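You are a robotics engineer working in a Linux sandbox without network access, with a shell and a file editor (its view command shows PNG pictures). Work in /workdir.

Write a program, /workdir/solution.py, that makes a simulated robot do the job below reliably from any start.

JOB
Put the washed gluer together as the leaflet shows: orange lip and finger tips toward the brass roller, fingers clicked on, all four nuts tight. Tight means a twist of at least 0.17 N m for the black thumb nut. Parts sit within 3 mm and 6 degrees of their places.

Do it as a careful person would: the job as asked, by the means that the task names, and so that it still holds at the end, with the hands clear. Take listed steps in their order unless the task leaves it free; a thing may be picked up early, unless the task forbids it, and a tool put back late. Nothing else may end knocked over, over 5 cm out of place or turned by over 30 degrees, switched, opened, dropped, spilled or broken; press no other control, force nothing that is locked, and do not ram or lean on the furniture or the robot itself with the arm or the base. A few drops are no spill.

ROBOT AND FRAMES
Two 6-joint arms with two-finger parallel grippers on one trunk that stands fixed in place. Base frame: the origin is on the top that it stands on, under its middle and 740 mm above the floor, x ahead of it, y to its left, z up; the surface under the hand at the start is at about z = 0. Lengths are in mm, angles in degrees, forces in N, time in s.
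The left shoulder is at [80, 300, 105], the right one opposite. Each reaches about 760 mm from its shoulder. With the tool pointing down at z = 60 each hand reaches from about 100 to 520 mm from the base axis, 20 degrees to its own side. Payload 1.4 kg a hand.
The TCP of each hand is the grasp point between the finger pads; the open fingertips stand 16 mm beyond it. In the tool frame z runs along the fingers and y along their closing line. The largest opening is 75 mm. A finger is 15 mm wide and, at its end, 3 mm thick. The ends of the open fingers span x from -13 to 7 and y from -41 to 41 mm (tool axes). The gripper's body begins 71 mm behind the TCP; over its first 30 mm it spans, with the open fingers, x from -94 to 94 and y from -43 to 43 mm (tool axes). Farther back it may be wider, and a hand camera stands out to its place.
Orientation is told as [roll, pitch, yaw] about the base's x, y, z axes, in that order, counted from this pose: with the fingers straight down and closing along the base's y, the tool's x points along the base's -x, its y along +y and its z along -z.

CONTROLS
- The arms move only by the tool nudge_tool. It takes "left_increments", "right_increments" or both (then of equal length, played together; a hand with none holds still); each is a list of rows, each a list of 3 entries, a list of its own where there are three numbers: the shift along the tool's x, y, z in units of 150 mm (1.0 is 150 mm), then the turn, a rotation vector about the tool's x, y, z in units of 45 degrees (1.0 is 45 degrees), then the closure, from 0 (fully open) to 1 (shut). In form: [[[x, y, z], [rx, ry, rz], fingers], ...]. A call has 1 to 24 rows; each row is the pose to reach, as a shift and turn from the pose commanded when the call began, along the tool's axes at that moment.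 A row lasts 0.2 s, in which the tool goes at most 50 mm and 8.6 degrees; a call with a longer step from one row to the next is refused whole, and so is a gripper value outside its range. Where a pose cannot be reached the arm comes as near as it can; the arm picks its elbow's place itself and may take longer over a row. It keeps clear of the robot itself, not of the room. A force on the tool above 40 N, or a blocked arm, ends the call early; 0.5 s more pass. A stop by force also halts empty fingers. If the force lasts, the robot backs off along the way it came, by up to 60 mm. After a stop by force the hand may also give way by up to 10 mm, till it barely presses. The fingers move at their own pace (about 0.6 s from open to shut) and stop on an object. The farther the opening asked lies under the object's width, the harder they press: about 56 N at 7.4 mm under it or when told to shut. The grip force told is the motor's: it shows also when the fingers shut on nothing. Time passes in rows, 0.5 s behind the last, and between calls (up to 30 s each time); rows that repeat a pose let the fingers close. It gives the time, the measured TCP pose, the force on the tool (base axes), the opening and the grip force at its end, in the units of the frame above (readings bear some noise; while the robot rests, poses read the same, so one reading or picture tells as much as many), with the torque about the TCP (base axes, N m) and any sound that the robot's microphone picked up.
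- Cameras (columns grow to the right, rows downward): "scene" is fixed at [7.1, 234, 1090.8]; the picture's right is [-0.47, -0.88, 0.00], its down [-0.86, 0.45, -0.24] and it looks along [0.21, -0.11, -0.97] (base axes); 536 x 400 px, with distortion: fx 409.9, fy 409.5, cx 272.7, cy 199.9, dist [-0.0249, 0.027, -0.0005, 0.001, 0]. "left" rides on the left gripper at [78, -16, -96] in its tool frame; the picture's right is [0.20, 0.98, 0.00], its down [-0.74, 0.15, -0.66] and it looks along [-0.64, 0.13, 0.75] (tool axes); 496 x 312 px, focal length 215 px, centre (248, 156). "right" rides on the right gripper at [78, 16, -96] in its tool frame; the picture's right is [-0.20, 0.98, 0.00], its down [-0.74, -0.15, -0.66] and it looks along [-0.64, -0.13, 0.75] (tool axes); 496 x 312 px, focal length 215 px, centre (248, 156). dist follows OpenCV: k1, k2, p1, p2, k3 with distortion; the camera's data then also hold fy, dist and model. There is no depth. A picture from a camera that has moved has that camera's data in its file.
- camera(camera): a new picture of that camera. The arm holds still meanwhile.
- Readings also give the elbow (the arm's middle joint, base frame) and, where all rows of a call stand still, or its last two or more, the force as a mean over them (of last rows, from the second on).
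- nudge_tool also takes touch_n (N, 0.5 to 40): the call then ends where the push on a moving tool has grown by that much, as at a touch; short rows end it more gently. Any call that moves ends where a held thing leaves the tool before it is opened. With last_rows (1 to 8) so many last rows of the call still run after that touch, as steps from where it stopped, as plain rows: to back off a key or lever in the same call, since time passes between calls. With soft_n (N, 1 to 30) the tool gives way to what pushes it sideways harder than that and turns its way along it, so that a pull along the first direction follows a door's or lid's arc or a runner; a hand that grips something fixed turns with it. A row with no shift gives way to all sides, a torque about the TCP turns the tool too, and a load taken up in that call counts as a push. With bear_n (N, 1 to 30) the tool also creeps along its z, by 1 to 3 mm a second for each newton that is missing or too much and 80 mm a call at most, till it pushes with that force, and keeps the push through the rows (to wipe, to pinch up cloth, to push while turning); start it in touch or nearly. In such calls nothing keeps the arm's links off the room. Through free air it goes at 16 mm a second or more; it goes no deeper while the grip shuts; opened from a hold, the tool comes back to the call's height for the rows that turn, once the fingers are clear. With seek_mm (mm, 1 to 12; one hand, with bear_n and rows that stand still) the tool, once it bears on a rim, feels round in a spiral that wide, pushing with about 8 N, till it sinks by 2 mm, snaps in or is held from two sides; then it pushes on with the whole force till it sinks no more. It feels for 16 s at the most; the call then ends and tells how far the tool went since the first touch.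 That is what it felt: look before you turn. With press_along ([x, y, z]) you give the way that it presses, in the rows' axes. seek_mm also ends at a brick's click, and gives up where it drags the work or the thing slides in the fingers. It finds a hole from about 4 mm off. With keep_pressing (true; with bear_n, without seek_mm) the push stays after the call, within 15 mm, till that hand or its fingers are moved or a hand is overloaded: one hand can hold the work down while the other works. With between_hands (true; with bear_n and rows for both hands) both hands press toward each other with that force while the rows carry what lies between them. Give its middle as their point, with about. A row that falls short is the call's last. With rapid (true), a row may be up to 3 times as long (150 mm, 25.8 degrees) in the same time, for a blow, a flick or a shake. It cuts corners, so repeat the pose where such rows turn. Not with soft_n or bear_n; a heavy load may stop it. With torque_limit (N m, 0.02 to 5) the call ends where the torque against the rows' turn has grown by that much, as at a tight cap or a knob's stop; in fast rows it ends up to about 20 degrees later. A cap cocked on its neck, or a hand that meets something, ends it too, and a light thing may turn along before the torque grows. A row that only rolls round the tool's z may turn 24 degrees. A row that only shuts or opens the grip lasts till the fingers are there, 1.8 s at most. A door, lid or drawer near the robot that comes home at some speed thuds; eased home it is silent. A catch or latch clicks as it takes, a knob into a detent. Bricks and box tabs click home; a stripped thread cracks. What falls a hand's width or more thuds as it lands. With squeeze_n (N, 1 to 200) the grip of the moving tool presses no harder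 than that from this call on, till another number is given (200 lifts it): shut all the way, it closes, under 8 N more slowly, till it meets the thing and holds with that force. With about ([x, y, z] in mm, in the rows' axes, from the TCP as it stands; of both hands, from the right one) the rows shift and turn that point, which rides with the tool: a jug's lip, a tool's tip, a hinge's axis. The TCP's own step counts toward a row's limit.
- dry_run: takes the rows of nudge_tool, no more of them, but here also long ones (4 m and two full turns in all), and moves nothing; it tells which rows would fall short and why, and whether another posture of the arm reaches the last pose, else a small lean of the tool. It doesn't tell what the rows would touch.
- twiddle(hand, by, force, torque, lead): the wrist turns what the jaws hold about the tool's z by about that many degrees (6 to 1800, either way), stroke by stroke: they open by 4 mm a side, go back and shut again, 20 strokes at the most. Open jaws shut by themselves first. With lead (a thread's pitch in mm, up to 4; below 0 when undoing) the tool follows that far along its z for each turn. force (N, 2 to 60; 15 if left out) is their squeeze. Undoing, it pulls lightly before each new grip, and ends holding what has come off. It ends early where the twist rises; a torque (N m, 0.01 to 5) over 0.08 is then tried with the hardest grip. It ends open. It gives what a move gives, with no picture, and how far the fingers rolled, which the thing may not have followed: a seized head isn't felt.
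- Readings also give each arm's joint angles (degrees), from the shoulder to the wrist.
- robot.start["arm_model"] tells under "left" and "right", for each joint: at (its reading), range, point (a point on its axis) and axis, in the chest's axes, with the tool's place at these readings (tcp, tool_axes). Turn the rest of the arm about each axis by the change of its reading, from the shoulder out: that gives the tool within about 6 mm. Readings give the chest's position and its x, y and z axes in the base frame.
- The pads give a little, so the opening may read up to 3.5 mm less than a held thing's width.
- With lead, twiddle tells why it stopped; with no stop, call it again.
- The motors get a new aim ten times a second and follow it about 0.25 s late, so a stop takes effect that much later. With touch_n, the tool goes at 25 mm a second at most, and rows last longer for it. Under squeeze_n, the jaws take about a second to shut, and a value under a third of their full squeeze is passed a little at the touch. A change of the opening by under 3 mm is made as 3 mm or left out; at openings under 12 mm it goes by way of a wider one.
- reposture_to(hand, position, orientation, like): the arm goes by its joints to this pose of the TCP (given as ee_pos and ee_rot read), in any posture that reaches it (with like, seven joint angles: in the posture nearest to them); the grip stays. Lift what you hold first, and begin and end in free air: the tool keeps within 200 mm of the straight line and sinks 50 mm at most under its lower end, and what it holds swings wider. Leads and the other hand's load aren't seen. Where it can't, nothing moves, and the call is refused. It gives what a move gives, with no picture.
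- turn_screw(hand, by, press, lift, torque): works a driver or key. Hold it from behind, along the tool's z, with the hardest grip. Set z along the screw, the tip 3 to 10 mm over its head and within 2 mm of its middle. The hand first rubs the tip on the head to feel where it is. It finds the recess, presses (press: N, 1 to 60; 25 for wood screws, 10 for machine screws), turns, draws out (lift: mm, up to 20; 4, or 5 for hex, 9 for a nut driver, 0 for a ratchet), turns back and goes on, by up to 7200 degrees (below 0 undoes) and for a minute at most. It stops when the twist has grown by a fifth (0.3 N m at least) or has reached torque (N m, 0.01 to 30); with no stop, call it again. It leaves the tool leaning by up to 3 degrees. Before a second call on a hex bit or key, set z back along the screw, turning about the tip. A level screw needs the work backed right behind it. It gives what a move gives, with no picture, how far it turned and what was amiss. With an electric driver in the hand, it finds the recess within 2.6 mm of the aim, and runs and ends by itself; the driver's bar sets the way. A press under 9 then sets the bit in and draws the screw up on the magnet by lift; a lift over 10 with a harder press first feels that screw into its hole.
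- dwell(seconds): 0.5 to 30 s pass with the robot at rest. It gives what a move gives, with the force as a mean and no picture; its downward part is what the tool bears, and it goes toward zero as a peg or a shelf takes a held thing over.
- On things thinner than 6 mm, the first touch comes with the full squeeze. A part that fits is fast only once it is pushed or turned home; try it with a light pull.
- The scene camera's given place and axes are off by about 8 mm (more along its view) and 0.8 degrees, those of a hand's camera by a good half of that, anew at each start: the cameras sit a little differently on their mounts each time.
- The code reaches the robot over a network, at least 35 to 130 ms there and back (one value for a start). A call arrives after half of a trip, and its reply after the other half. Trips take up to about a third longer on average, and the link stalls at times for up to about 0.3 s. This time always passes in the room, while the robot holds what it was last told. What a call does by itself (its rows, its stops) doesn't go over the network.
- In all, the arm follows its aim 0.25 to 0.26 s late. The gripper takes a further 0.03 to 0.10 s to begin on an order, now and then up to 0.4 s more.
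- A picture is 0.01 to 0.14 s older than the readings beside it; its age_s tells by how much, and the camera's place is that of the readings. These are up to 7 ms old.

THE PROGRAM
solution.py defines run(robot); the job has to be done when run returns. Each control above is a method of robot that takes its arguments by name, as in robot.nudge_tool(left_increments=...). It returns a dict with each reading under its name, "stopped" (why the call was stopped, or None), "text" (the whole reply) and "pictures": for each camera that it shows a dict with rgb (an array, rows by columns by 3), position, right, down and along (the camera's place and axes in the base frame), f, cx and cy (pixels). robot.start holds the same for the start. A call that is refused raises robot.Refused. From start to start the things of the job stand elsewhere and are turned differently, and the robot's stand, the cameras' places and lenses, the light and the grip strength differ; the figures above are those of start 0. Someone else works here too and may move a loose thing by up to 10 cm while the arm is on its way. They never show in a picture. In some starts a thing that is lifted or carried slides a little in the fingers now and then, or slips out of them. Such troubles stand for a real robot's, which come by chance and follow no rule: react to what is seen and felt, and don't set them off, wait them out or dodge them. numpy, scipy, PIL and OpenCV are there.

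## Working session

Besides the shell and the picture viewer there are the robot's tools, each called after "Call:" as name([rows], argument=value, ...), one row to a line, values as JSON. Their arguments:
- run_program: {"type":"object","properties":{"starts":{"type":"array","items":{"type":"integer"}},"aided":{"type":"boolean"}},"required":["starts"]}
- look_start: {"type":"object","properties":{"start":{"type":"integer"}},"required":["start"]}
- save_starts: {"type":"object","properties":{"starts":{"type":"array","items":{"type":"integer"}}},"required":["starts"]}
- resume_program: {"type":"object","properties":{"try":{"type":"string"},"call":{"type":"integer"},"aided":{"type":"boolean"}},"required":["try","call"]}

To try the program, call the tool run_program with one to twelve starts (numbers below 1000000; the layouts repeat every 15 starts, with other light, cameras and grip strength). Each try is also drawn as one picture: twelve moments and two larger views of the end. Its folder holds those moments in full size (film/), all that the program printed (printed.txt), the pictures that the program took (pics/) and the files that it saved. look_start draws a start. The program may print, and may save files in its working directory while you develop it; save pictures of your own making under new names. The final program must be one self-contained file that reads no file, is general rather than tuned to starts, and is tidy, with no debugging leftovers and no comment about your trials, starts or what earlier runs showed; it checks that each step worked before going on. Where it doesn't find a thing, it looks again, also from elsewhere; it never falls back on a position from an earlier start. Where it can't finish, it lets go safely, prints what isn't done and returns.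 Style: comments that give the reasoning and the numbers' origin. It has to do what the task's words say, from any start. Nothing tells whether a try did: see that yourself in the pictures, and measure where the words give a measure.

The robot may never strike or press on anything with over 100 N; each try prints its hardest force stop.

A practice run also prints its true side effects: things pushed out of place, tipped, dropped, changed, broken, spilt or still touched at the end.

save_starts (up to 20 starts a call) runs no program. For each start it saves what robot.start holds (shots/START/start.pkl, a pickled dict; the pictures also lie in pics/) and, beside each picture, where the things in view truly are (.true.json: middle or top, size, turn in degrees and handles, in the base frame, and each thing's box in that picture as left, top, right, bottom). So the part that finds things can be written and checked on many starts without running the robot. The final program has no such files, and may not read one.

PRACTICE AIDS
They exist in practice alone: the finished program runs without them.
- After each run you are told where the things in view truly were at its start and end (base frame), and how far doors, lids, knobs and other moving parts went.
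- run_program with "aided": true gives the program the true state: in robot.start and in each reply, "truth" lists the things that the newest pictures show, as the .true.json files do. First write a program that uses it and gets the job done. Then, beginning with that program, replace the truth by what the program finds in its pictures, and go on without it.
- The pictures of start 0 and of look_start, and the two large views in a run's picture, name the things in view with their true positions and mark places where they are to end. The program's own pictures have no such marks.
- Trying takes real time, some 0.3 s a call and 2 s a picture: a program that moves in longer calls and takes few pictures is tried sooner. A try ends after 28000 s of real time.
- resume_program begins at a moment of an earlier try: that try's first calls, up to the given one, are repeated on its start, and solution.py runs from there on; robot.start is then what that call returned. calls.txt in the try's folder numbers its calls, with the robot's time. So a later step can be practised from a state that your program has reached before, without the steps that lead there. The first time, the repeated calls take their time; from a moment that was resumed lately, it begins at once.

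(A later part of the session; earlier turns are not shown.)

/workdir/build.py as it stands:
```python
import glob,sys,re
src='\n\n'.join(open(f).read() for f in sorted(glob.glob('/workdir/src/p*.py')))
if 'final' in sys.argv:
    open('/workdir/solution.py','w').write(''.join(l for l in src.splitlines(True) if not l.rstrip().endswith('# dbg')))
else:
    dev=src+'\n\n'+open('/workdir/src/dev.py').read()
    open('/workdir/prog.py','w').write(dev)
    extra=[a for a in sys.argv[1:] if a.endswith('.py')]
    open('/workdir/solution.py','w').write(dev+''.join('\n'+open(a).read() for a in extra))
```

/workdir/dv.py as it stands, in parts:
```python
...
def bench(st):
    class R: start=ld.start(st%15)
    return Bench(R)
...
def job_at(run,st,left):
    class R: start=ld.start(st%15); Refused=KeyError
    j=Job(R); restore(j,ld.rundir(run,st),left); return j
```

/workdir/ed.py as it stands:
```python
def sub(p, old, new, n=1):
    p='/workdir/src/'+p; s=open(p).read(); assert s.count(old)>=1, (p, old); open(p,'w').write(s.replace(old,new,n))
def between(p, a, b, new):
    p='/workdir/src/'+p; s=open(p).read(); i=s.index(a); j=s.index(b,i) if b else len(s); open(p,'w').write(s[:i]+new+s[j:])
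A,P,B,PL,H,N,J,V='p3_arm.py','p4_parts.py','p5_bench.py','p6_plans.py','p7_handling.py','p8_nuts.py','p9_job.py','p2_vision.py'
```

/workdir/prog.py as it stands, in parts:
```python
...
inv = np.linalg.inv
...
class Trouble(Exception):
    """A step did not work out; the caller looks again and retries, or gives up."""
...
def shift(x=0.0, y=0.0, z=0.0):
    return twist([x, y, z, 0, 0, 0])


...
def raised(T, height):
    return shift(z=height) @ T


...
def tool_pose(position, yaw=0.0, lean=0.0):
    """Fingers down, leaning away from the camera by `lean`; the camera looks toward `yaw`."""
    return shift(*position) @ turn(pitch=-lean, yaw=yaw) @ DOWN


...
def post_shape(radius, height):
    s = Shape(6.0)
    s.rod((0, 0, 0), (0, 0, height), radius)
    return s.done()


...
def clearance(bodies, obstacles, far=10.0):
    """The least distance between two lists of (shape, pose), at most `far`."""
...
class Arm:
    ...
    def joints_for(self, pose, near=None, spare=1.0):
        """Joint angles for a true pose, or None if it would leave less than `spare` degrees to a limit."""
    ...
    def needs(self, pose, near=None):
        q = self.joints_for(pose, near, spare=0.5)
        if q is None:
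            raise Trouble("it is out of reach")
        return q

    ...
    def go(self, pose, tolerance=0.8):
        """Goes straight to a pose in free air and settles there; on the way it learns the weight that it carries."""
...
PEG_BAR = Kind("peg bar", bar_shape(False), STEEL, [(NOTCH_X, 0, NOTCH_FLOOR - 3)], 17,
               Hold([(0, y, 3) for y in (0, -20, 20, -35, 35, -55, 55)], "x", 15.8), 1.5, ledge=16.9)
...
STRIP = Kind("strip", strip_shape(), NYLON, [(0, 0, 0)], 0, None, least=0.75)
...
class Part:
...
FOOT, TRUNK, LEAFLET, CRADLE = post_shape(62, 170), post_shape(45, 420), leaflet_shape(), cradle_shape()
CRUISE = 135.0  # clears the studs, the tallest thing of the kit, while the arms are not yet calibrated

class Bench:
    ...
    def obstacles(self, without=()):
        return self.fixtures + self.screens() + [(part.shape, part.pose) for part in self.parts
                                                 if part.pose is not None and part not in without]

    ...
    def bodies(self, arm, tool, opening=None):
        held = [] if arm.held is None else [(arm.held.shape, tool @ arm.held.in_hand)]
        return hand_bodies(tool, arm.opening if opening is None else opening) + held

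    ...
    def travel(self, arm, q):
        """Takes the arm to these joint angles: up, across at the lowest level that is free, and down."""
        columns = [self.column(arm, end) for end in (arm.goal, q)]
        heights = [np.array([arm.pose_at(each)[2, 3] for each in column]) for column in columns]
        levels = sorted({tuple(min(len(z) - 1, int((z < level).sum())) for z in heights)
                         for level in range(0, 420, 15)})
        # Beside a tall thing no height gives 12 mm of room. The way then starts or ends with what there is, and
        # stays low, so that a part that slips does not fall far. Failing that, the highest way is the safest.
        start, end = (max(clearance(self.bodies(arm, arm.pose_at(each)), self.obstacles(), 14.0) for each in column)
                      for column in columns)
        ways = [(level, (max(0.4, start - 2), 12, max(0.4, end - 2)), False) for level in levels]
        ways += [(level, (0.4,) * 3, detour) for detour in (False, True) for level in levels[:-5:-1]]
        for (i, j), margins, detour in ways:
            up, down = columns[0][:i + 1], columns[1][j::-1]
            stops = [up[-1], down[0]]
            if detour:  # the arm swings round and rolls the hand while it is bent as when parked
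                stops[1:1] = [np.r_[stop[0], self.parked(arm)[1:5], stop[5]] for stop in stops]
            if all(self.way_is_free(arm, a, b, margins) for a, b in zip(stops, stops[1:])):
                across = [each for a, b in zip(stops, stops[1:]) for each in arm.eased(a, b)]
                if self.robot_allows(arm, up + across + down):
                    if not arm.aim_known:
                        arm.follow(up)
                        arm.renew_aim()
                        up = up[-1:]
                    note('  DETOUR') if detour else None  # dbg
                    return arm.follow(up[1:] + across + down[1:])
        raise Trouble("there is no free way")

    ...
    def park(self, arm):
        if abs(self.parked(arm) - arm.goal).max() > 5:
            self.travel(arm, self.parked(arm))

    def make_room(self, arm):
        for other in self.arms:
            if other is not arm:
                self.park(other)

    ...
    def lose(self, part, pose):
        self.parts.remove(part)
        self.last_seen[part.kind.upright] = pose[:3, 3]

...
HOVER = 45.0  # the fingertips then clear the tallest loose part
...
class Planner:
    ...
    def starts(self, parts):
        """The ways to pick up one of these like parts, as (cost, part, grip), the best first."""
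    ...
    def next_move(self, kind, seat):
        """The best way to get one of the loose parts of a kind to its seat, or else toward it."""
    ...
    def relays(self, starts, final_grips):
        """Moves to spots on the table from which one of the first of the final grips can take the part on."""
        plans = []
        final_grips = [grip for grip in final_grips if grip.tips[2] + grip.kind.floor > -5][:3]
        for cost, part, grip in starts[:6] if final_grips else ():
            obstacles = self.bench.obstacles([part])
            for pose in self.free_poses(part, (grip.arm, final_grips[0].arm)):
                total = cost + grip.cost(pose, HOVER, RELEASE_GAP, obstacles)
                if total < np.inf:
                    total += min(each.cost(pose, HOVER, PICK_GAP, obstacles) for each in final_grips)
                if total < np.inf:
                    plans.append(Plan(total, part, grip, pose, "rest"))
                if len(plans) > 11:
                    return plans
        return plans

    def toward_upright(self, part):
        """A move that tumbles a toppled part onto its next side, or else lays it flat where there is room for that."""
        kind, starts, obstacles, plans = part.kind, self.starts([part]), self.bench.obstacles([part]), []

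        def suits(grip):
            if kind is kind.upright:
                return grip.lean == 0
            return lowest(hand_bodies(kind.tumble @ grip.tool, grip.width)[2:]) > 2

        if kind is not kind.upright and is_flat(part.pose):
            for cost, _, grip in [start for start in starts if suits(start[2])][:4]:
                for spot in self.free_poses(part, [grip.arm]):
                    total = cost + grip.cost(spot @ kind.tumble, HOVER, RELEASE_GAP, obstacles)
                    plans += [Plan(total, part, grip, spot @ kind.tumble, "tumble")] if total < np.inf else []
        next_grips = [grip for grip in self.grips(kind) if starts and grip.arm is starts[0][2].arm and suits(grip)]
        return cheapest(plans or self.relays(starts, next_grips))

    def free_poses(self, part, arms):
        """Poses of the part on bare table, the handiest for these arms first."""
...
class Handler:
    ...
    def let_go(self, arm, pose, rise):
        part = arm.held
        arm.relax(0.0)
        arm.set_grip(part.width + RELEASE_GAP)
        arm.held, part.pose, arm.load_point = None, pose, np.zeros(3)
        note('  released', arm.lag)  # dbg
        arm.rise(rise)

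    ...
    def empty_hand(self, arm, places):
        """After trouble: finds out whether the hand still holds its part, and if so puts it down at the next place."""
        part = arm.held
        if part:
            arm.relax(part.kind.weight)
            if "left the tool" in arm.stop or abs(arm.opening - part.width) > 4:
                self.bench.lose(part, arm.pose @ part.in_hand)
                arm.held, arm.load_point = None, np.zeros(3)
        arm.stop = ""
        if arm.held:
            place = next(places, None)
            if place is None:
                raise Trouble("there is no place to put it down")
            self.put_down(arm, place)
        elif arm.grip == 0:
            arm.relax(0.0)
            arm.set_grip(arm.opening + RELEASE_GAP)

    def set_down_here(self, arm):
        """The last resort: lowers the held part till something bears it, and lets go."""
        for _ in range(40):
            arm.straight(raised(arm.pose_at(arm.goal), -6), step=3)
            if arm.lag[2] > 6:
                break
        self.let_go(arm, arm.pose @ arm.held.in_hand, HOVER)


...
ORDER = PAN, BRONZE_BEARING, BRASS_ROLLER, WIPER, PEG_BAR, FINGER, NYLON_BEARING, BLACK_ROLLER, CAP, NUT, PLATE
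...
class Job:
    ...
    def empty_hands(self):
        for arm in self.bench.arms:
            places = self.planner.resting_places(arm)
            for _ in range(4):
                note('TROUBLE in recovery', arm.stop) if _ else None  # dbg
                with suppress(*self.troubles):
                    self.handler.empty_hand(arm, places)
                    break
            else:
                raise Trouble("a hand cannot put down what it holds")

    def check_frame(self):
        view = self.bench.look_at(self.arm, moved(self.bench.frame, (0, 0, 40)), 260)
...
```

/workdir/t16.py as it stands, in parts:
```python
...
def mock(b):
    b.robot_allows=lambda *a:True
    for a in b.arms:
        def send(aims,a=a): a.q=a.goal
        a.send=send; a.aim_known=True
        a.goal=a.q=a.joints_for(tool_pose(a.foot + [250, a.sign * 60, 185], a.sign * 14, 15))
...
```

```bash
cd /workdir && cp prog.py prog_old.py && python3 - <<'E'
from ed import *
sub(B,'''        ways = [(level, (max(0.4, start - 2), 12, max(0.4, end - 2)), False) for level in levels]
        ways += [(level, (0.4,) * 3, detour) for detour in (False, True) for level in levels[:-5:-1]]
''','''        ways = [(level, (start - 2, 12, max(0.4, end - 2)), False) for level in levels]
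        ways += [(level, (start - 14, 0.4, 0.4), detour) for detour in (False, True) for level in levels[:-5:-1]]
''')
sub(B,'(start - 14, 0.4, 0.4)','(start - 4, 0.4, 0.4)')
sub(B,'''CRUISE = 135.0''','''# The trunk cannot be flown over, so a part is not put down where a hand would come within 15 mm of it.
BERTH = post_shape(60, 420), np.eye(4)
CRUISE = 135.0''')
sub(PL,'''            obstacles = self.bench.obstacles([part])
            for pose in self.free_poses(part, (grip.arm''','''            obstacles = self.bench.obstacles([part]) + [BERTH]
            for pose in self.free_poses(part, (grip.arm''')
sub(PL,'''self.starts([part]), self.bench.obstacles([part]), []''','''self.starts([part]), self.bench.obstacles([part]) + [BERTH], []''')
sub(H,'''        """The last resort: lowers the held part till something bears it, and lets go."""
''','''        """The last resort: lowers the held part till something bears it, and lets go. A look has to find it again."""
        part = arm.held
''')
sub(H,'''        self.let_go(arm, arm.pose @ arm.held.in_hand, HOVER)''','''        self.let_go(arm, arm.pose @ part.in_hand, HOVER)
        self.bench.lose(part, part.pose)''')
sub(J,'''            else:
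                raise Trouble("a hand cannot put down what it holds")
''','''            if arm.held:
                self.handler.set_down_here(arm)
''')
E
python3 build.py; tail -5 t16.py; cat > t62.py <<'E'
"""plan mock on recorded starts, and ways out from poses jammed against the trunk"""
from dv import *
import sys
from t16 import mock
def test(run,st):
    j=job_at(run,st,19); b=j.bench; pl=j.planner; mock(b); out=f'{st%15:2d} '; rng=np.random.default_rng(st); jam=[0,0]
    if not any(p.kind is STRIP for p in b.parts): b.parts.append(Part(STRIP,shift(222,-175)))
    def tr(a,pose,tag):
        nonlocal out
        q=a.needs(pose)
        try: b.travel(a,q)
        except Trouble: out+=f'!{tag}'; a.goal=a.q=q
    for k in ORDER:
        out+=f'|{k.name.split()[-1][:3]} '
        for seat in k.seats:
            for i in range(4):
                try: p=pl.next_move(k,seat)
                except Trouble: out+='FAIL '; break
                a=p.grip.arm; part=p.part
                try: b.make_room(a)
                except Trouble: out+='!park'
                tr(a,raised(part.pose@p.grip.tool,HOVER),'to'); a.opening=p.grip.width; a.held=part; part.in_hand=inv(p.grip.tool); part.pose=None
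                tr(a,raised(p.target@p.grip.tool,k.entry+14 if p.purpose=='seat' else HOVER),'carry'); a.held=None; a.opening=p.grip.width+6
                part.pose=p.target; part.fitted=p.purpose=='seat'; part.seat=inv(b.frame)@p.target if part.fitted else None; out+=f"{a.side[0].upper()}{p.grip.lean}"+(' ' if part.fitted else '>')
                if part.fitted: break
        if k is PEG_BAR:
            for a in b.arms:
                keep_=a.goal
                for _ in range(400):
                    T=tool_pose((rng.uniform(100,190),rng.uniform(-90,90),62),rng.uniform(-180,180),rng.uniform(-14,28)); q=a.joints_for(T,spare=2.5)
                    if q is None or not -5<clearance(b.bodies(a,T),[(TRUNK,np.eye(4))])<1 or clearance(b.bodies(a,T),b.obstacles()[:2]+b.obstacles()[3:])<3: continue
                    a.goal=a.q=q; jam[0]+=1
                    try: b.park(a)
                    except Trouble: jam[1]+=1
                    if jam[0]%3==0: break
                a.goal=a.q=keep_
    return out,jam
if __name__=='__main__':
    from multiprocessing import Pool
    R=Pool(2).starmap(test,[(28,s) for s in range(77,85)]+[(26,57),(24,43),(24,44),(24,45),(23,40),(21,31)])
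    for o,_ in R: print(o)
    print('jammed, stuck',np.sum([j for _,j in R],0))
E
time OMP_NUM_THREADS=1 OPENBLAS_NUM_THREADS=1 python3 t62.py
```

```text
    return out+f' {time.time()-t0:.0f}s'
if __name__=='__main__':
    from multiprocessing import Pool
    J=[(13,s) for s in (17,18,19,24,26,28,29)]+[(12,s) for s in (15,16,20,21,22,23,25,27)]
    for o in Pool(2).starmap(test,J[:int(sys.argv[1])]): print(o)
Still running in the background as job /tmp/bash_jobs.1000/d07ecadad590 (pid 760).
```

```bash
cd /workdir; ls /tmp/bash_jobs.1000/d07ecadad590; cat /tmp/bash_jobs.1000/d07ecadad590/stdout; cat /tmp/bash_jobs.1000/d07ecadad590/stderr | tail; cat /tmp/bash_jobs.1000/d07ecadad590/rc; ps aux | grep python | head
```

```text
pid
stderr
stdout
waiter
    return out+f' {time.time()-t0:.0f}s'
if __name__=='__main__':
    from multiprocessing import Pool
    J=[(13,s) for s in (17,18,19,24,26,28,29)]+[(12,s) for s in (15,16,20,21,22,23,25,27)]
    for o in Pool(2).starmap(test,J[:int(sys.argv[1])]): print(o)
agent      796  0.0  0.0   4320  2604 ?        S    01:56   0:00 grep pythoncat: /tmp/bash_jobs.1000/d07ecadad590/rc: No such file or directory
```

```bash
cd /workdir; cat t62.py; wc -l src/*; diff -r src src_v7
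```

```text
"""plan mock on recorded starts, and ways out from poses jammed against the trunk"""
from dv import *
import sys
from t16 import mock
def test(run,st):
    j=job_at(run,st,19); b=j.bench; pl=j.planner; mock(b); out=f'{st%15:2d} '; rng=np.random.default_rng(st); jam=[0,0]
    if not any(p.kind is STRIP for p in b.parts): b.parts.append(Part(STRIP,shift(222,-175)))
    def tr(a,pose,tag):
        nonlocal out
        q=a.needs(pose)
        try: b.travel(a,q)
        except Trouble: out+=f'!{tag}'; a.goal=a.q=q
    for k in ORDER:
        out+=f'|{k.name.split()[-1][:3]} '
        for seat in k.seats:
            for i in range(4):
                try: p=pl.next_move(k,seat)
                except Trouble: out+='FAIL '; break
                a=p.grip.arm; part=p.part
                try: b.make_room(a)
                except Trouble: out+='!park'
                tr(a,raised(part.pose@p.grip.tool,HOVER),'to'); a.opening=p.grip.width; a.held=part; part.in_hand=inv(p.grip.tool); part.pose=None
                tr(a,raised(p.target@p.grip.tool,k.entry+14 if p.purpose=='seat' else HOVER),'carry'); a.held=None; a.opening=p.grip.width+6
                part.pose=p.target; part.fitted=p.purpose=='seat'; part.seat=inv(b.frame)@p.target if part.fitted else None; out+=f"{a.side[0].upper()}{p.grip.lean}"+(' ' if part.fitted else '>')
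                if part.fitted: break
        if k is PEG_BAR:
            for a in b.arms:
                keep_=a.goal
                for _ in range(400):
                    T=tool_pose((rng.uniform(100,190),rng.uniform(-90,90),62),rng.uniform(-180,180),rng.uniform(-14,28)); q=a.joints_for(T,spare=2.5)
                    if q is None or not -5<clearance(b.bodies(a,T),[(TRUNK,np.eye(4))])<1 or clearance(b.bodies(a,T),b.obstacles()[:2]+b.obstacles()[3:])<3: continue
                    a.goal=a.q=q; jam[0]+=1
                    try: b.park(a)
                    except Trouble: jam[1]+=1
                    if jam[0]%3==0: break
                a.goal=a.q=keep_
    return out,jam
if __name__=='__main__':
    from multiprocessing import Pool
    R=Pool(2).starmap(test,[(28,s) for s in range(77,85)]+[(26,57),(24,43),(24,44),(24,45),(23,40),(21,31)])
    for o,_ in R: print(o)
    print('jammed, stuck',np.sum([j for _,j in R],0))
    57 src/dev.py
   106 src/p0_head.py
   333 src/p1_shapes.py
   199 src/p2_vision.py
   285 src/p3_arm.py
   291 src/p4_parts.py
   319 src/p5_bench.py
   194 src/p6_plans.py
   397 src/p7_handling.py
    89 src/p8_nuts.py
   144 src/p9_job.py
  2414 total
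diff -r src/p5_bench.py src_v7/p5_bench.py
6,7d5
< # The trunk cannot be flown over, so a part is not put down where a hand would come within 15 mm of it.
< BERTH = post_shape(60, 420), np.eye(4)
82,83c80,81
<         ways = [(level, (start - 2, 12, max(0.4, end - 2)), False) for level in levels]
<         ways += [(level, (start - 4, 0.4, 0.4), detour) for detour in (False, True) for level in levels[:-5:-1]]
---
>         ways = [(level, (max(0.4, start - 2), 12, max(0.4, end - 2)), False) for level in levels]
>         ways += [(level, (0.4,) * 3, detour) for detour in (False, True) for level in levels[:-5:-1]]
diff -r src/p6_plans.py src_v7/p6_plans.py
126c126
<             obstacles = self.bench.obstacles([part]) + [BERTH]
---
>             obstacles = self.bench.obstacles([part])
139c139
<         kind, starts, obstacles, plans = part.kind, self.starts([part]), self.bench.obstacles([part]) + [BERTH], []
---
>         kind, starts, obstacles, plans = part.kind, self.starts([part]), self.bench.obstacles([part]), []
diff -r src/p7_handling.py src_v7/p7_handling.py
390,391c390
<         """The last resort: lowers the held part till something bears it, and lets go. A look has to find it again."""
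<         part = arm.held
---
>         """The last resort: lowers the held part till something bears it, and lets go."""
396,397c395
<         self.let_go(arm, arm.pose @ part.in_hand, HOVER)
<         self.bench.lose(part, part.pose)
---
>         self.let_go(arm, arm.pose @ arm.held.in_hand, HOVER)
diff -r src/p9_job.py src_v7/p9_job.py
83,84c83,84
<             if arm.held:
<                 self.handler.set_down_here(arm)
---
>             else:
>                 raise Trouble("a hand cannot put down what it holds")
```

```bash
cd /workdir; cat src/p0_head.py src/p3_arm.py
```

```text
"""Assembles the wrap gluer in the order of its leaflet.

The arms' readings are off by millimetres and degrees, while the fits leave about half a millimetre.
So every part, the frame and the robot's own fingers are described as solids, and their edges are
fitted to the hand cameras' pictures. A held part is steered by where it is seen against the frame.

Lengths are in mm, forces in N; angles are in degrees unless they are rotation vectors (radians).
Poses are 4 x 4 matrices.
"""
from collections import namedtuple
from contextlib import suppress
from copy import copy

import cv2
import numpy as np
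from scipy.optimize import least_squares
from scipy.spatial import ConvexHull
from scipy.spatial.transform import Rotation

inv = np.linalg.inv
norm = np.linalg.norm


class Trouble(Exception):
    """A step did not work out; the caller looks again and retries, or gives up."""


# ---------------------------------------------------------------------------------------------
# Poses
# ---------------------------------------------------------------------------------------------

def twist(x):
    """The pose with shift x[:3] and rotation vector x[3:]."""
    T = np.eye(4)
    T[:3, :3] = cv2.Rodrigues(np.array(x[3:], float))[0]
    T[:3, 3] = x[:3]
    return T


def untwist(T):
    return np.concatenate([T[:3, 3], cv2.Rodrigues(T[:3, :3].copy())[0][:, 0]])


def skew(v):
    return np.array([[0, -v[2], v[1]], [v[2], 0, -v[0]], [-v[1], v[0], 0]])


def adjoint(T):
    """Takes a small motion (shift, rotation vector) from the pose's own axes into the outer ones."""
    R = T[:3, :3]
    return np.block([[R, skew(T[:3, 3]) @ R], [np.zeros((3, 3)), R]])


def shift(x=0.0, y=0.0, z=0.0):
    return twist([x, y, z, 0, 0, 0])


def turn(roll=0.0, pitch=0.0, yaw=0.0):
    T = np.eye(4)
    T[:3, :3] = Rotation.from_euler("xyz", [roll, pitch, yaw], degrees=True).as_matrix()
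    return T


def moved(T, points):
    return np.asarray(points) @ T[:3, :3].T + T[:3, 3]


def about(point, T):
    """The motion T with its turn taken about `point`."""
    return shift(*point) @ T @ shift(*-np.asarray(point))


def raised(T, height):
    return shift(z=height) @ T


def swivelled(T, yaw):
    """The pose turned about the vertical through its origin."""
    return about(T[:3, 3], turn(yaw=yaw)) @ T


def yaw_of(T):
    return np.degrees(np.arctan2(T[1, 0], T[0, 0]))


def tilt_of(T):
    return np.degrees(np.arccos(np.clip(T[2, 2], -1, 1)))


def gap(A, B):
    """Distance and angle between two poses."""
    x = untwist(inv(A) @ B)
    return norm(x[:3]), np.degrees(norm(x[3:]))


def blend(A, B, share):
    x = untwist(inv(A) @ B)
    return A @ twist(x * share)


DOWN = turn(pitch=180)  # the tool's axes with the fingers straight down


def tool_pose(position, yaw=0.0, lean=0.0):
    """Fingers down, leaning away from the camera by `lean`; the camera looks toward `yaw`."""
    return shift(*position) @ turn(pitch=-lean, yaw=yaw) @ DOWN
# ---------------------------------------------------------------------------------------------
# The arms
# ---------------------------------------------------------------------------------------------

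JOINTS = [0, 1, 3, 4, 5, 6]  # the readings' third joint is a dummy
OPEN = 75.0
STIFFNESS = np.array([80.0, 85, 80, 10, 10, 10])  # N m per radian, from the joints' give under a load
STRAIGHTEST = 39.0  # with the elbow bent less than this, the readings go off by 5 to 15 mm
FRICTION = 0.1  # degrees by which a sliding joint trails its aim
# A joint sticks up to 0.4 degrees off its aim. A shake that dies away leaves it in the middle.
SHAKE = np.outer([0.9, -0.8, 0.7, -0.6, 0.5, -0.4, 0.3, 0], [1, 1, -1, 1, 1, 1])


class Arm:
    """One arm. Its methods take true poses and allow for the errors of the readings."""

    def __init__(self, robot, side):
        self.robot, self.side = robot, side
        self.sign = 1 if side == "left" else -1
        model, chest = robot.start["arm_model"][side], np.round(robot.start["chest position"])
        self.rest, self.range = np.array(model["at"])[JOINTS], np.array(model["range"], float)[JOINTS]
        self.range[2, 0] = STRAIGHTEST
        axes, points = np.array(model["axis"])[JOINTS], np.array(model["point"])[JOINTS] + chest
        self.foot = points[0] * [1, 1, 0]
        self.screws = np.zeros((6, 4, 4))
        for screw, axis, point in zip(self.screws, axes / norm(axes, axis=1, keepdims=True), points):
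            screw[:3] = np.c_[skew(axis), np.cross(point, axis)]
        self.rest_pose = shift(*model["tcp"] + chest)
        self.rest_pose[:3, :3] = Rotation.from_matrix(np.array(model["tool_axes"]).T).as_matrix()
        self.set_errors(np.zeros(18))
        self.q, self.snapped = self.rest, False
        self.read(robot.start)
        self.mount = self.told_mount = inv(self.reading) @ View(robot.start["pictures"][side]).camera
        self.aim, self.aim_known = self.reading, False  # the commanded pose, which no reply tells
        self.goal = self.q  # where the joints are meant to be
        self.trim = np.zeros(6)  # what the aim needs beyond that, in degrees
        self.weight, self.load_point = 0.0, np.zeros(3)  # the load, and its place in the tool's axes
        self.grip = OPEN  # the opening asked for
        self.held = None
        self.stop = ""  # why a move was last cut short

    # Kinematics

    def set_errors(self, errors):
        """The readings' errors: six joint offsets, a move of the tool and a move of the foot (radians)."""
        self.errors, self.offsets = errors, np.degrees(errors[:6])
        # The range binds both the reading, which is commanded, and the true angle, which meets the end stop.
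        self.limits = self.range - np.c_[np.minimum(self.offsets, 0), np.maximum(self.offsets, 0)]
        self.tool_error, self.foot_error = twist(errors[6:12]), about(self.foot, twist(errors[12:]))

    def forward(self, q):
        """The pose that is read at these joint angles, and the joints' motions in the tool's axes."""
        t = np.radians(q - self.rest)[:, None, None]
        turns = np.eye(4) + np.sin(t) * self.screws + (1 - np.cos(t)) * (self.screws @ self.screws)
        chain = [self.rest_pose]
        for T in turns[::-1]:
            chain.append(T @ chain[-1])
        outer = np.array(chain[5::-1])
        motions = inv(outer) @ self.screws @ outer
        return chain[-1], motions[:, [0, 1, 2, 2, 0, 1], [3, 3, 3, 1, 2, 0]].T

    def inverse(self, pose, q):
        scale = np.array([1, 1, 1, 200, 200, 200])  # the wrist is about 200 mm long
        for _ in range(25):
            here, J = self.forward(q)
            error, J = scale * untwist(inv(here) @ pose), scale[:, None] * J
            if abs(error).max() < 0.01:
                return q
            step = np.degrees(np.linalg.solve(J.T @ J + 9 * np.eye(6), J.T @ error))
            q = q + step * min(1, 25 / abs(step).max())
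        return None

    def pose_at(self, q):
        return self.foot_error @ self.forward(q + self.offsets)[0] @ self.tool_error

    def joints_for(self, pose, near=None, spare=1.0):
        """Joint angles for a true pose, or None if it would leave less than `spare` degrees to a limit."""
        if near is None:
            bearing = self.bearing_of(pose[:3, 3])
            roll = (yaw_of(pose @ DOWN) - bearing + 180) % 360 - 180
            near = np.array([-self.sign * bearing, 30, 80, 60, 90, self.sign * roll])
        q = self.inverse(inv(self.foot_error) @ pose @ inv(self.tool_error), near + self.offsets)
        return None if q is None or self.spare(q - self.offsets) < spare else q - self.offsets

    def needs(self, pose, near=None):
        q = self.joints_for(pose, near, spare=0.5)
        if q is None:
            raise Trouble("it is out of reach")
        return q

    def spare(self, q):
        return min((q - self.limits[:, 0]).min(), (self.limits[:, 1] - q).min())

    def bearing_of(self, point):
        return np.degrees(np.arctan2(point[1] - self.foot[1], point[0] - self.foot[0]))

    def lifted(self, q, height):
        """Joint angles that much higher, or None; the tool leans as far as the joints' ranges need it."""
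        pose, spare = raised(self.pose_at(q), height), min(4, self.spare(q))
        higher = self.joints_for(pose, q, spare)
        if higher is not None:
            return higher
        low, high = (self.limits + [spare - 0.01, 0.01 - spare]).T
        nearest = least_squares(lambda each: untwist(inv(pose) @ self.pose_at(each)) * [1, 1, 1, 10, 10, 10], q,
                                bounds=(low, high))
        return nearest.x if norm(nearest.fun[:3]) < 2 else None

    def give(self, q, force):
        """By how much the aim must lead the joints for the tool to exert a force at the load point."""
        J = self.forward(q)[1]
        force = (self.foot_error @ self.forward(q + self.offsets)[0])[:3, :3].T @ force
        return np.degrees(J.T @ np.r_[force, np.cross(self.load_point, force)] / 1000 / STIFFNESS)

    # Commands

    @property
    def pose(self):
        return self.pose_at(self.q)

    @property
    def lag(self):
        """How far the load point is from its goal, in the base's axes."""
        return moved(self.pose, self.load_point) - moved(self.pose_at(self.goal), self.load_point)

    def read(self, reply):
        self.reading = shift(*reply[self.side + "_ee_pos"]) @ turn(*reply[self.side + "_ee_rot"]) @ DOWN
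        self.q = self.inverse(self.reading, np.array(reply[self.side + "_joint angles"])[JOINTS])
        self.opening, self.torque = reply[self.side + "_opening"], reply[self.side + "_torque"][2]
        self.text = reply["text"]
        self.snapped = self.snapped or "snap" in self.text or "click" in self.text

    def rows(self, poses):
        steps = [untwist(inv(self.aim) @ pose) for pose in poses]
        for last, x in zip(steps, steps[1:]):
            if norm(x[3:] - last[3:]) > np.pi:  # past half a turn, a rotation vector flips
                x[3:] *= 1 - 2 * np.pi / norm(x[3:])
        return {self.side + "_increments": [[list(x[:3] / 150), list(np.degrees(x[3:]) / 45), 1 - self.grip / OPEN]
                                            for x in steps]}

    def send(self, aims):
        """Plays a row for each set of joint angles."""
        poses = [self.aim]
        for q in aims:
            last, pose = poses[-1], self.forward(q)[0]
            distance, angle = gap(last, pose)
            count = int(max(distance / 48, angle / 8.2)) + 1  # a row may be 50 mm and 8.6 degrees long
            poses += [blend(last, pose, (k + 1) / count) for k in range(count)]
        for first in range(1, len(poses), 24):
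            reply = self.robot.nudge_tool(**self.rows(poses[first:first + 24]))
            self.read(reply)
            self.aim = poses[first:first + 24][-1]
            if reply["stopped"] or "out of reach" in self.text:
                self.aim, self.goal = self.reading, self.q
                self.aim_known = "now the measured one" in self.text
                note('STOP', self.side, reply["stopped"], [l for l in self.text.split('\n') if 'reach' in l])  # dbg
                self.stop = reply["stopped"] or "the pose is out of reach"
                raise Trouble(self.stop)

    def aim_for(self, q, push=0.0):
        return q + self.trim + self.give(q, np.array([0, 0, self.weight - push]))

    def renew_aim(self):
        """Makes the commanded pose known again by the one call that takes an absolute pose."""
        angles = Rotation.from_matrix((self.aim @ DOWN)[:3, :3]).as_euler("xyz", degrees=True)
        try:
            self.read(self.robot.reposture_to(hand=self.side, position=list(self.aim[:3, 3]),
                                              orientation=list(angles), like=list(np.insert(self.q, 2, 0))))
            self.aim_known, self.trim = True, np.zeros(6)
        except self.robot.Refused:
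            pass  # settling makes up for a wrong aim, only more slowly

    def correct_aim(self):
        """In free air: puts most of a miss of the goal down to the commanded pose, and makes up for it."""
        here, goal = self.forward(self.q)[0], self.forward(self.goal)[0]
        self.aim = blend(goal, here, 0.7) @ inv(goal) @ self.aim
        self.send([self.aim_for(self.goal)] * 2)

    def follow(self, path, push=0.0, shake=False):
        """Goes through a list of joint angles, one a row, leading each moving joint by its friction."""
        steps = np.diff([self.goal] + list(path), axis=0)
        aims = [self.aim_for(q, push) + FRICTION * np.tanh(step / 0.05) for q, step in zip(path, steps)]
        self.goal = path[-1]
        self.send(aims + list(self.aim_for(self.goal, push) + SHAKE) if shake else aims)

    def eased(self, a, b):
        """The rows from one set of joint angles to another, slow at both ends."""
        distance, angle = gap(self.pose_at(a), self.pose_at(b))
        count = int(max(distance / 28, angle / 5, abs(b - a).max() / 5)) + 2
        return [a + share * (b - a) for share in 0.5 - 0.5 * np.cos(np.pi * np.arange(1, count + 1) / count)]

    def straight(self, pose, step=10.0, push=0.0, shake=False):
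        """Goes in a straight line, `step` mm a row."""
        start, path = self.pose_at(self.goal), [self.goal]
        distance, angle = gap(start, pose)
        count = int(max(distance, 3 * angle) / step) + 1
        for k in range(count):
            path.append(self.joints_for(blend(start, pose, (k + 1) / count), path[-1], 0))
            if path[-1] is None:
                raise Trouble("the way is out of reach")
        self.follow(path[1:], push, shake)

    def rise(self, height):
        path = [self.lifted(self.goal, z) for z in np.linspace(0, height, int(height / 8) + 2)[1:]]
        self.follow([self.goal] + [q for q in path if q is not None])

    def shake(self):
        self.send(self.aim_for(self.goal) + SHAKE)

    def go(self, pose, tolerance=0.8):
        """Goes straight to a pose in free air and settles there; on the way it learns the weight that it carries."""
        self.straight(pose, shake=True)
        likely = self.held.kind.weight if self.held else 0.0
        for attempt in range(5):
            if attempt:
                self.shake()
            lag, error = self.lag, self.goal - self.q
            # Each landing scatters by 0.4 mm, so little is learnt from a small miss.
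            gain = 0.9 if norm(lag) > 2.5 else 0.2
            per_newton = self.give(self.goal, np.array([0, 0, 1.0]))
            extra = per_newton @ error / (per_newton @ per_newton)
            # The limits keep a hand that is held up from pressing harder and harder.
            self.weight = np.clip(self.weight + gain * extra, likely - 2, likely + 2.5)
            self.trim = np.clip(self.trim + 0.5 * gain * (error - extra * per_newton), -1.5, 1.5)
            if norm(lag[:2]) < tolerance and abs(lag[2]) < 2 * tolerance:
                break
        note('   go', attempt, lag, self.weight, self.trim)  # dbg
        if norm(lag) > 5:
            self.relax(likely)
            self.aim_known = False
            raise Trouble("the hand is held up")

    def relax(self, weight):
        """Stops pushing: the arm stays where it is and bears this weight."""
        self.goal, self.weight, self.trim = self.q, weight, np.zeros(6)
        self.send([self.aim_for(self.goal)] * 2)

    def set_grip(self, opening, squeeze=200):
        self.grip = float(np.clip(opening, 0, OPEN))
        self.read(self.robot.nudge_tool(**self.rows([self.aim] * 3), squeeze_n=squeeze))

    def picture(self):
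        view = View(self.robot.camera(camera=self.side)["pictures"][self.side])
        view.arm, view.q, view.opening = self, self.q, self.opening
        self.mount_camera(view)
        keep(self, view)  # dbg
        return view

    def mount_camera(self, view):
        view.tool = self.pose_at(view.q)
        view.camera = view.tool @ self.mount
        view.blockers = hand_bodies(inv(self.mount), view.opening)[:3]

    def calibrate_camera(self):
        """Finds the camera's place on the hand from the outlines of the fingers at three openings."""
        views = []
        for opening in (15, 45, OPEN):
            self.set_grip(opening)
            views.append(self.picture())
        fit = fit_hand(views, inv(self.told_mount))
        note('mount', self.side, fit.share, untwist(fit.pose @ self.told_mount) * U)  # dbg
        self.mount = inv(fit.pose)
        return fit.share > 0.75  # a wrong place gives 0.65 at most, the right one 0.85 or more


def fit_hand(views, told):
    """The tool's pose in the camera's axes. It is up to 11 mm off the told one along each axis, but hardly turned."""
    for view in views:
        view.camera, view.blockers = np.eye(4), []
    offsets = grid(19, 1.0, np.eye(3))
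    votes = sum(view.votes(JAW, told @ jaw, offsets) for view in views for jaw in jaw_poses(view.opening))
    prior, fits = np.diag(sigmas(4, 0.5) ** -2.0), []
    for _ in range(8):
        best = offsets[votes.argmax()]
        votes[norm(offsets - best, axis=1) < 2.5] = 0
        tool = shift(*best) @ told
        for reach in (4, 3, 2, 2, 1.5, 1.5):
            parts = []
            for view in views:
                jaws = [tool @ jaw for jaw in jaw_poses(view.opening)]
                for jaw, other in (jaws, jaws[::-1]):
                    parts.append(view.equations(view.visible_edges(JAW, jaw, [(JAW, other)]), jaw, np.eye(4), reach))
            H, g, share = (sum(column) for column in zip(*parts))
            tool = twist(np.linalg.solve(H + prior, g - prior @ untwist(tool @ inv(told)))) @ tool
        fits.append(Fit(tool, share / len(parts)))
    return max(fits, key=lambda fit: fit.share)
```

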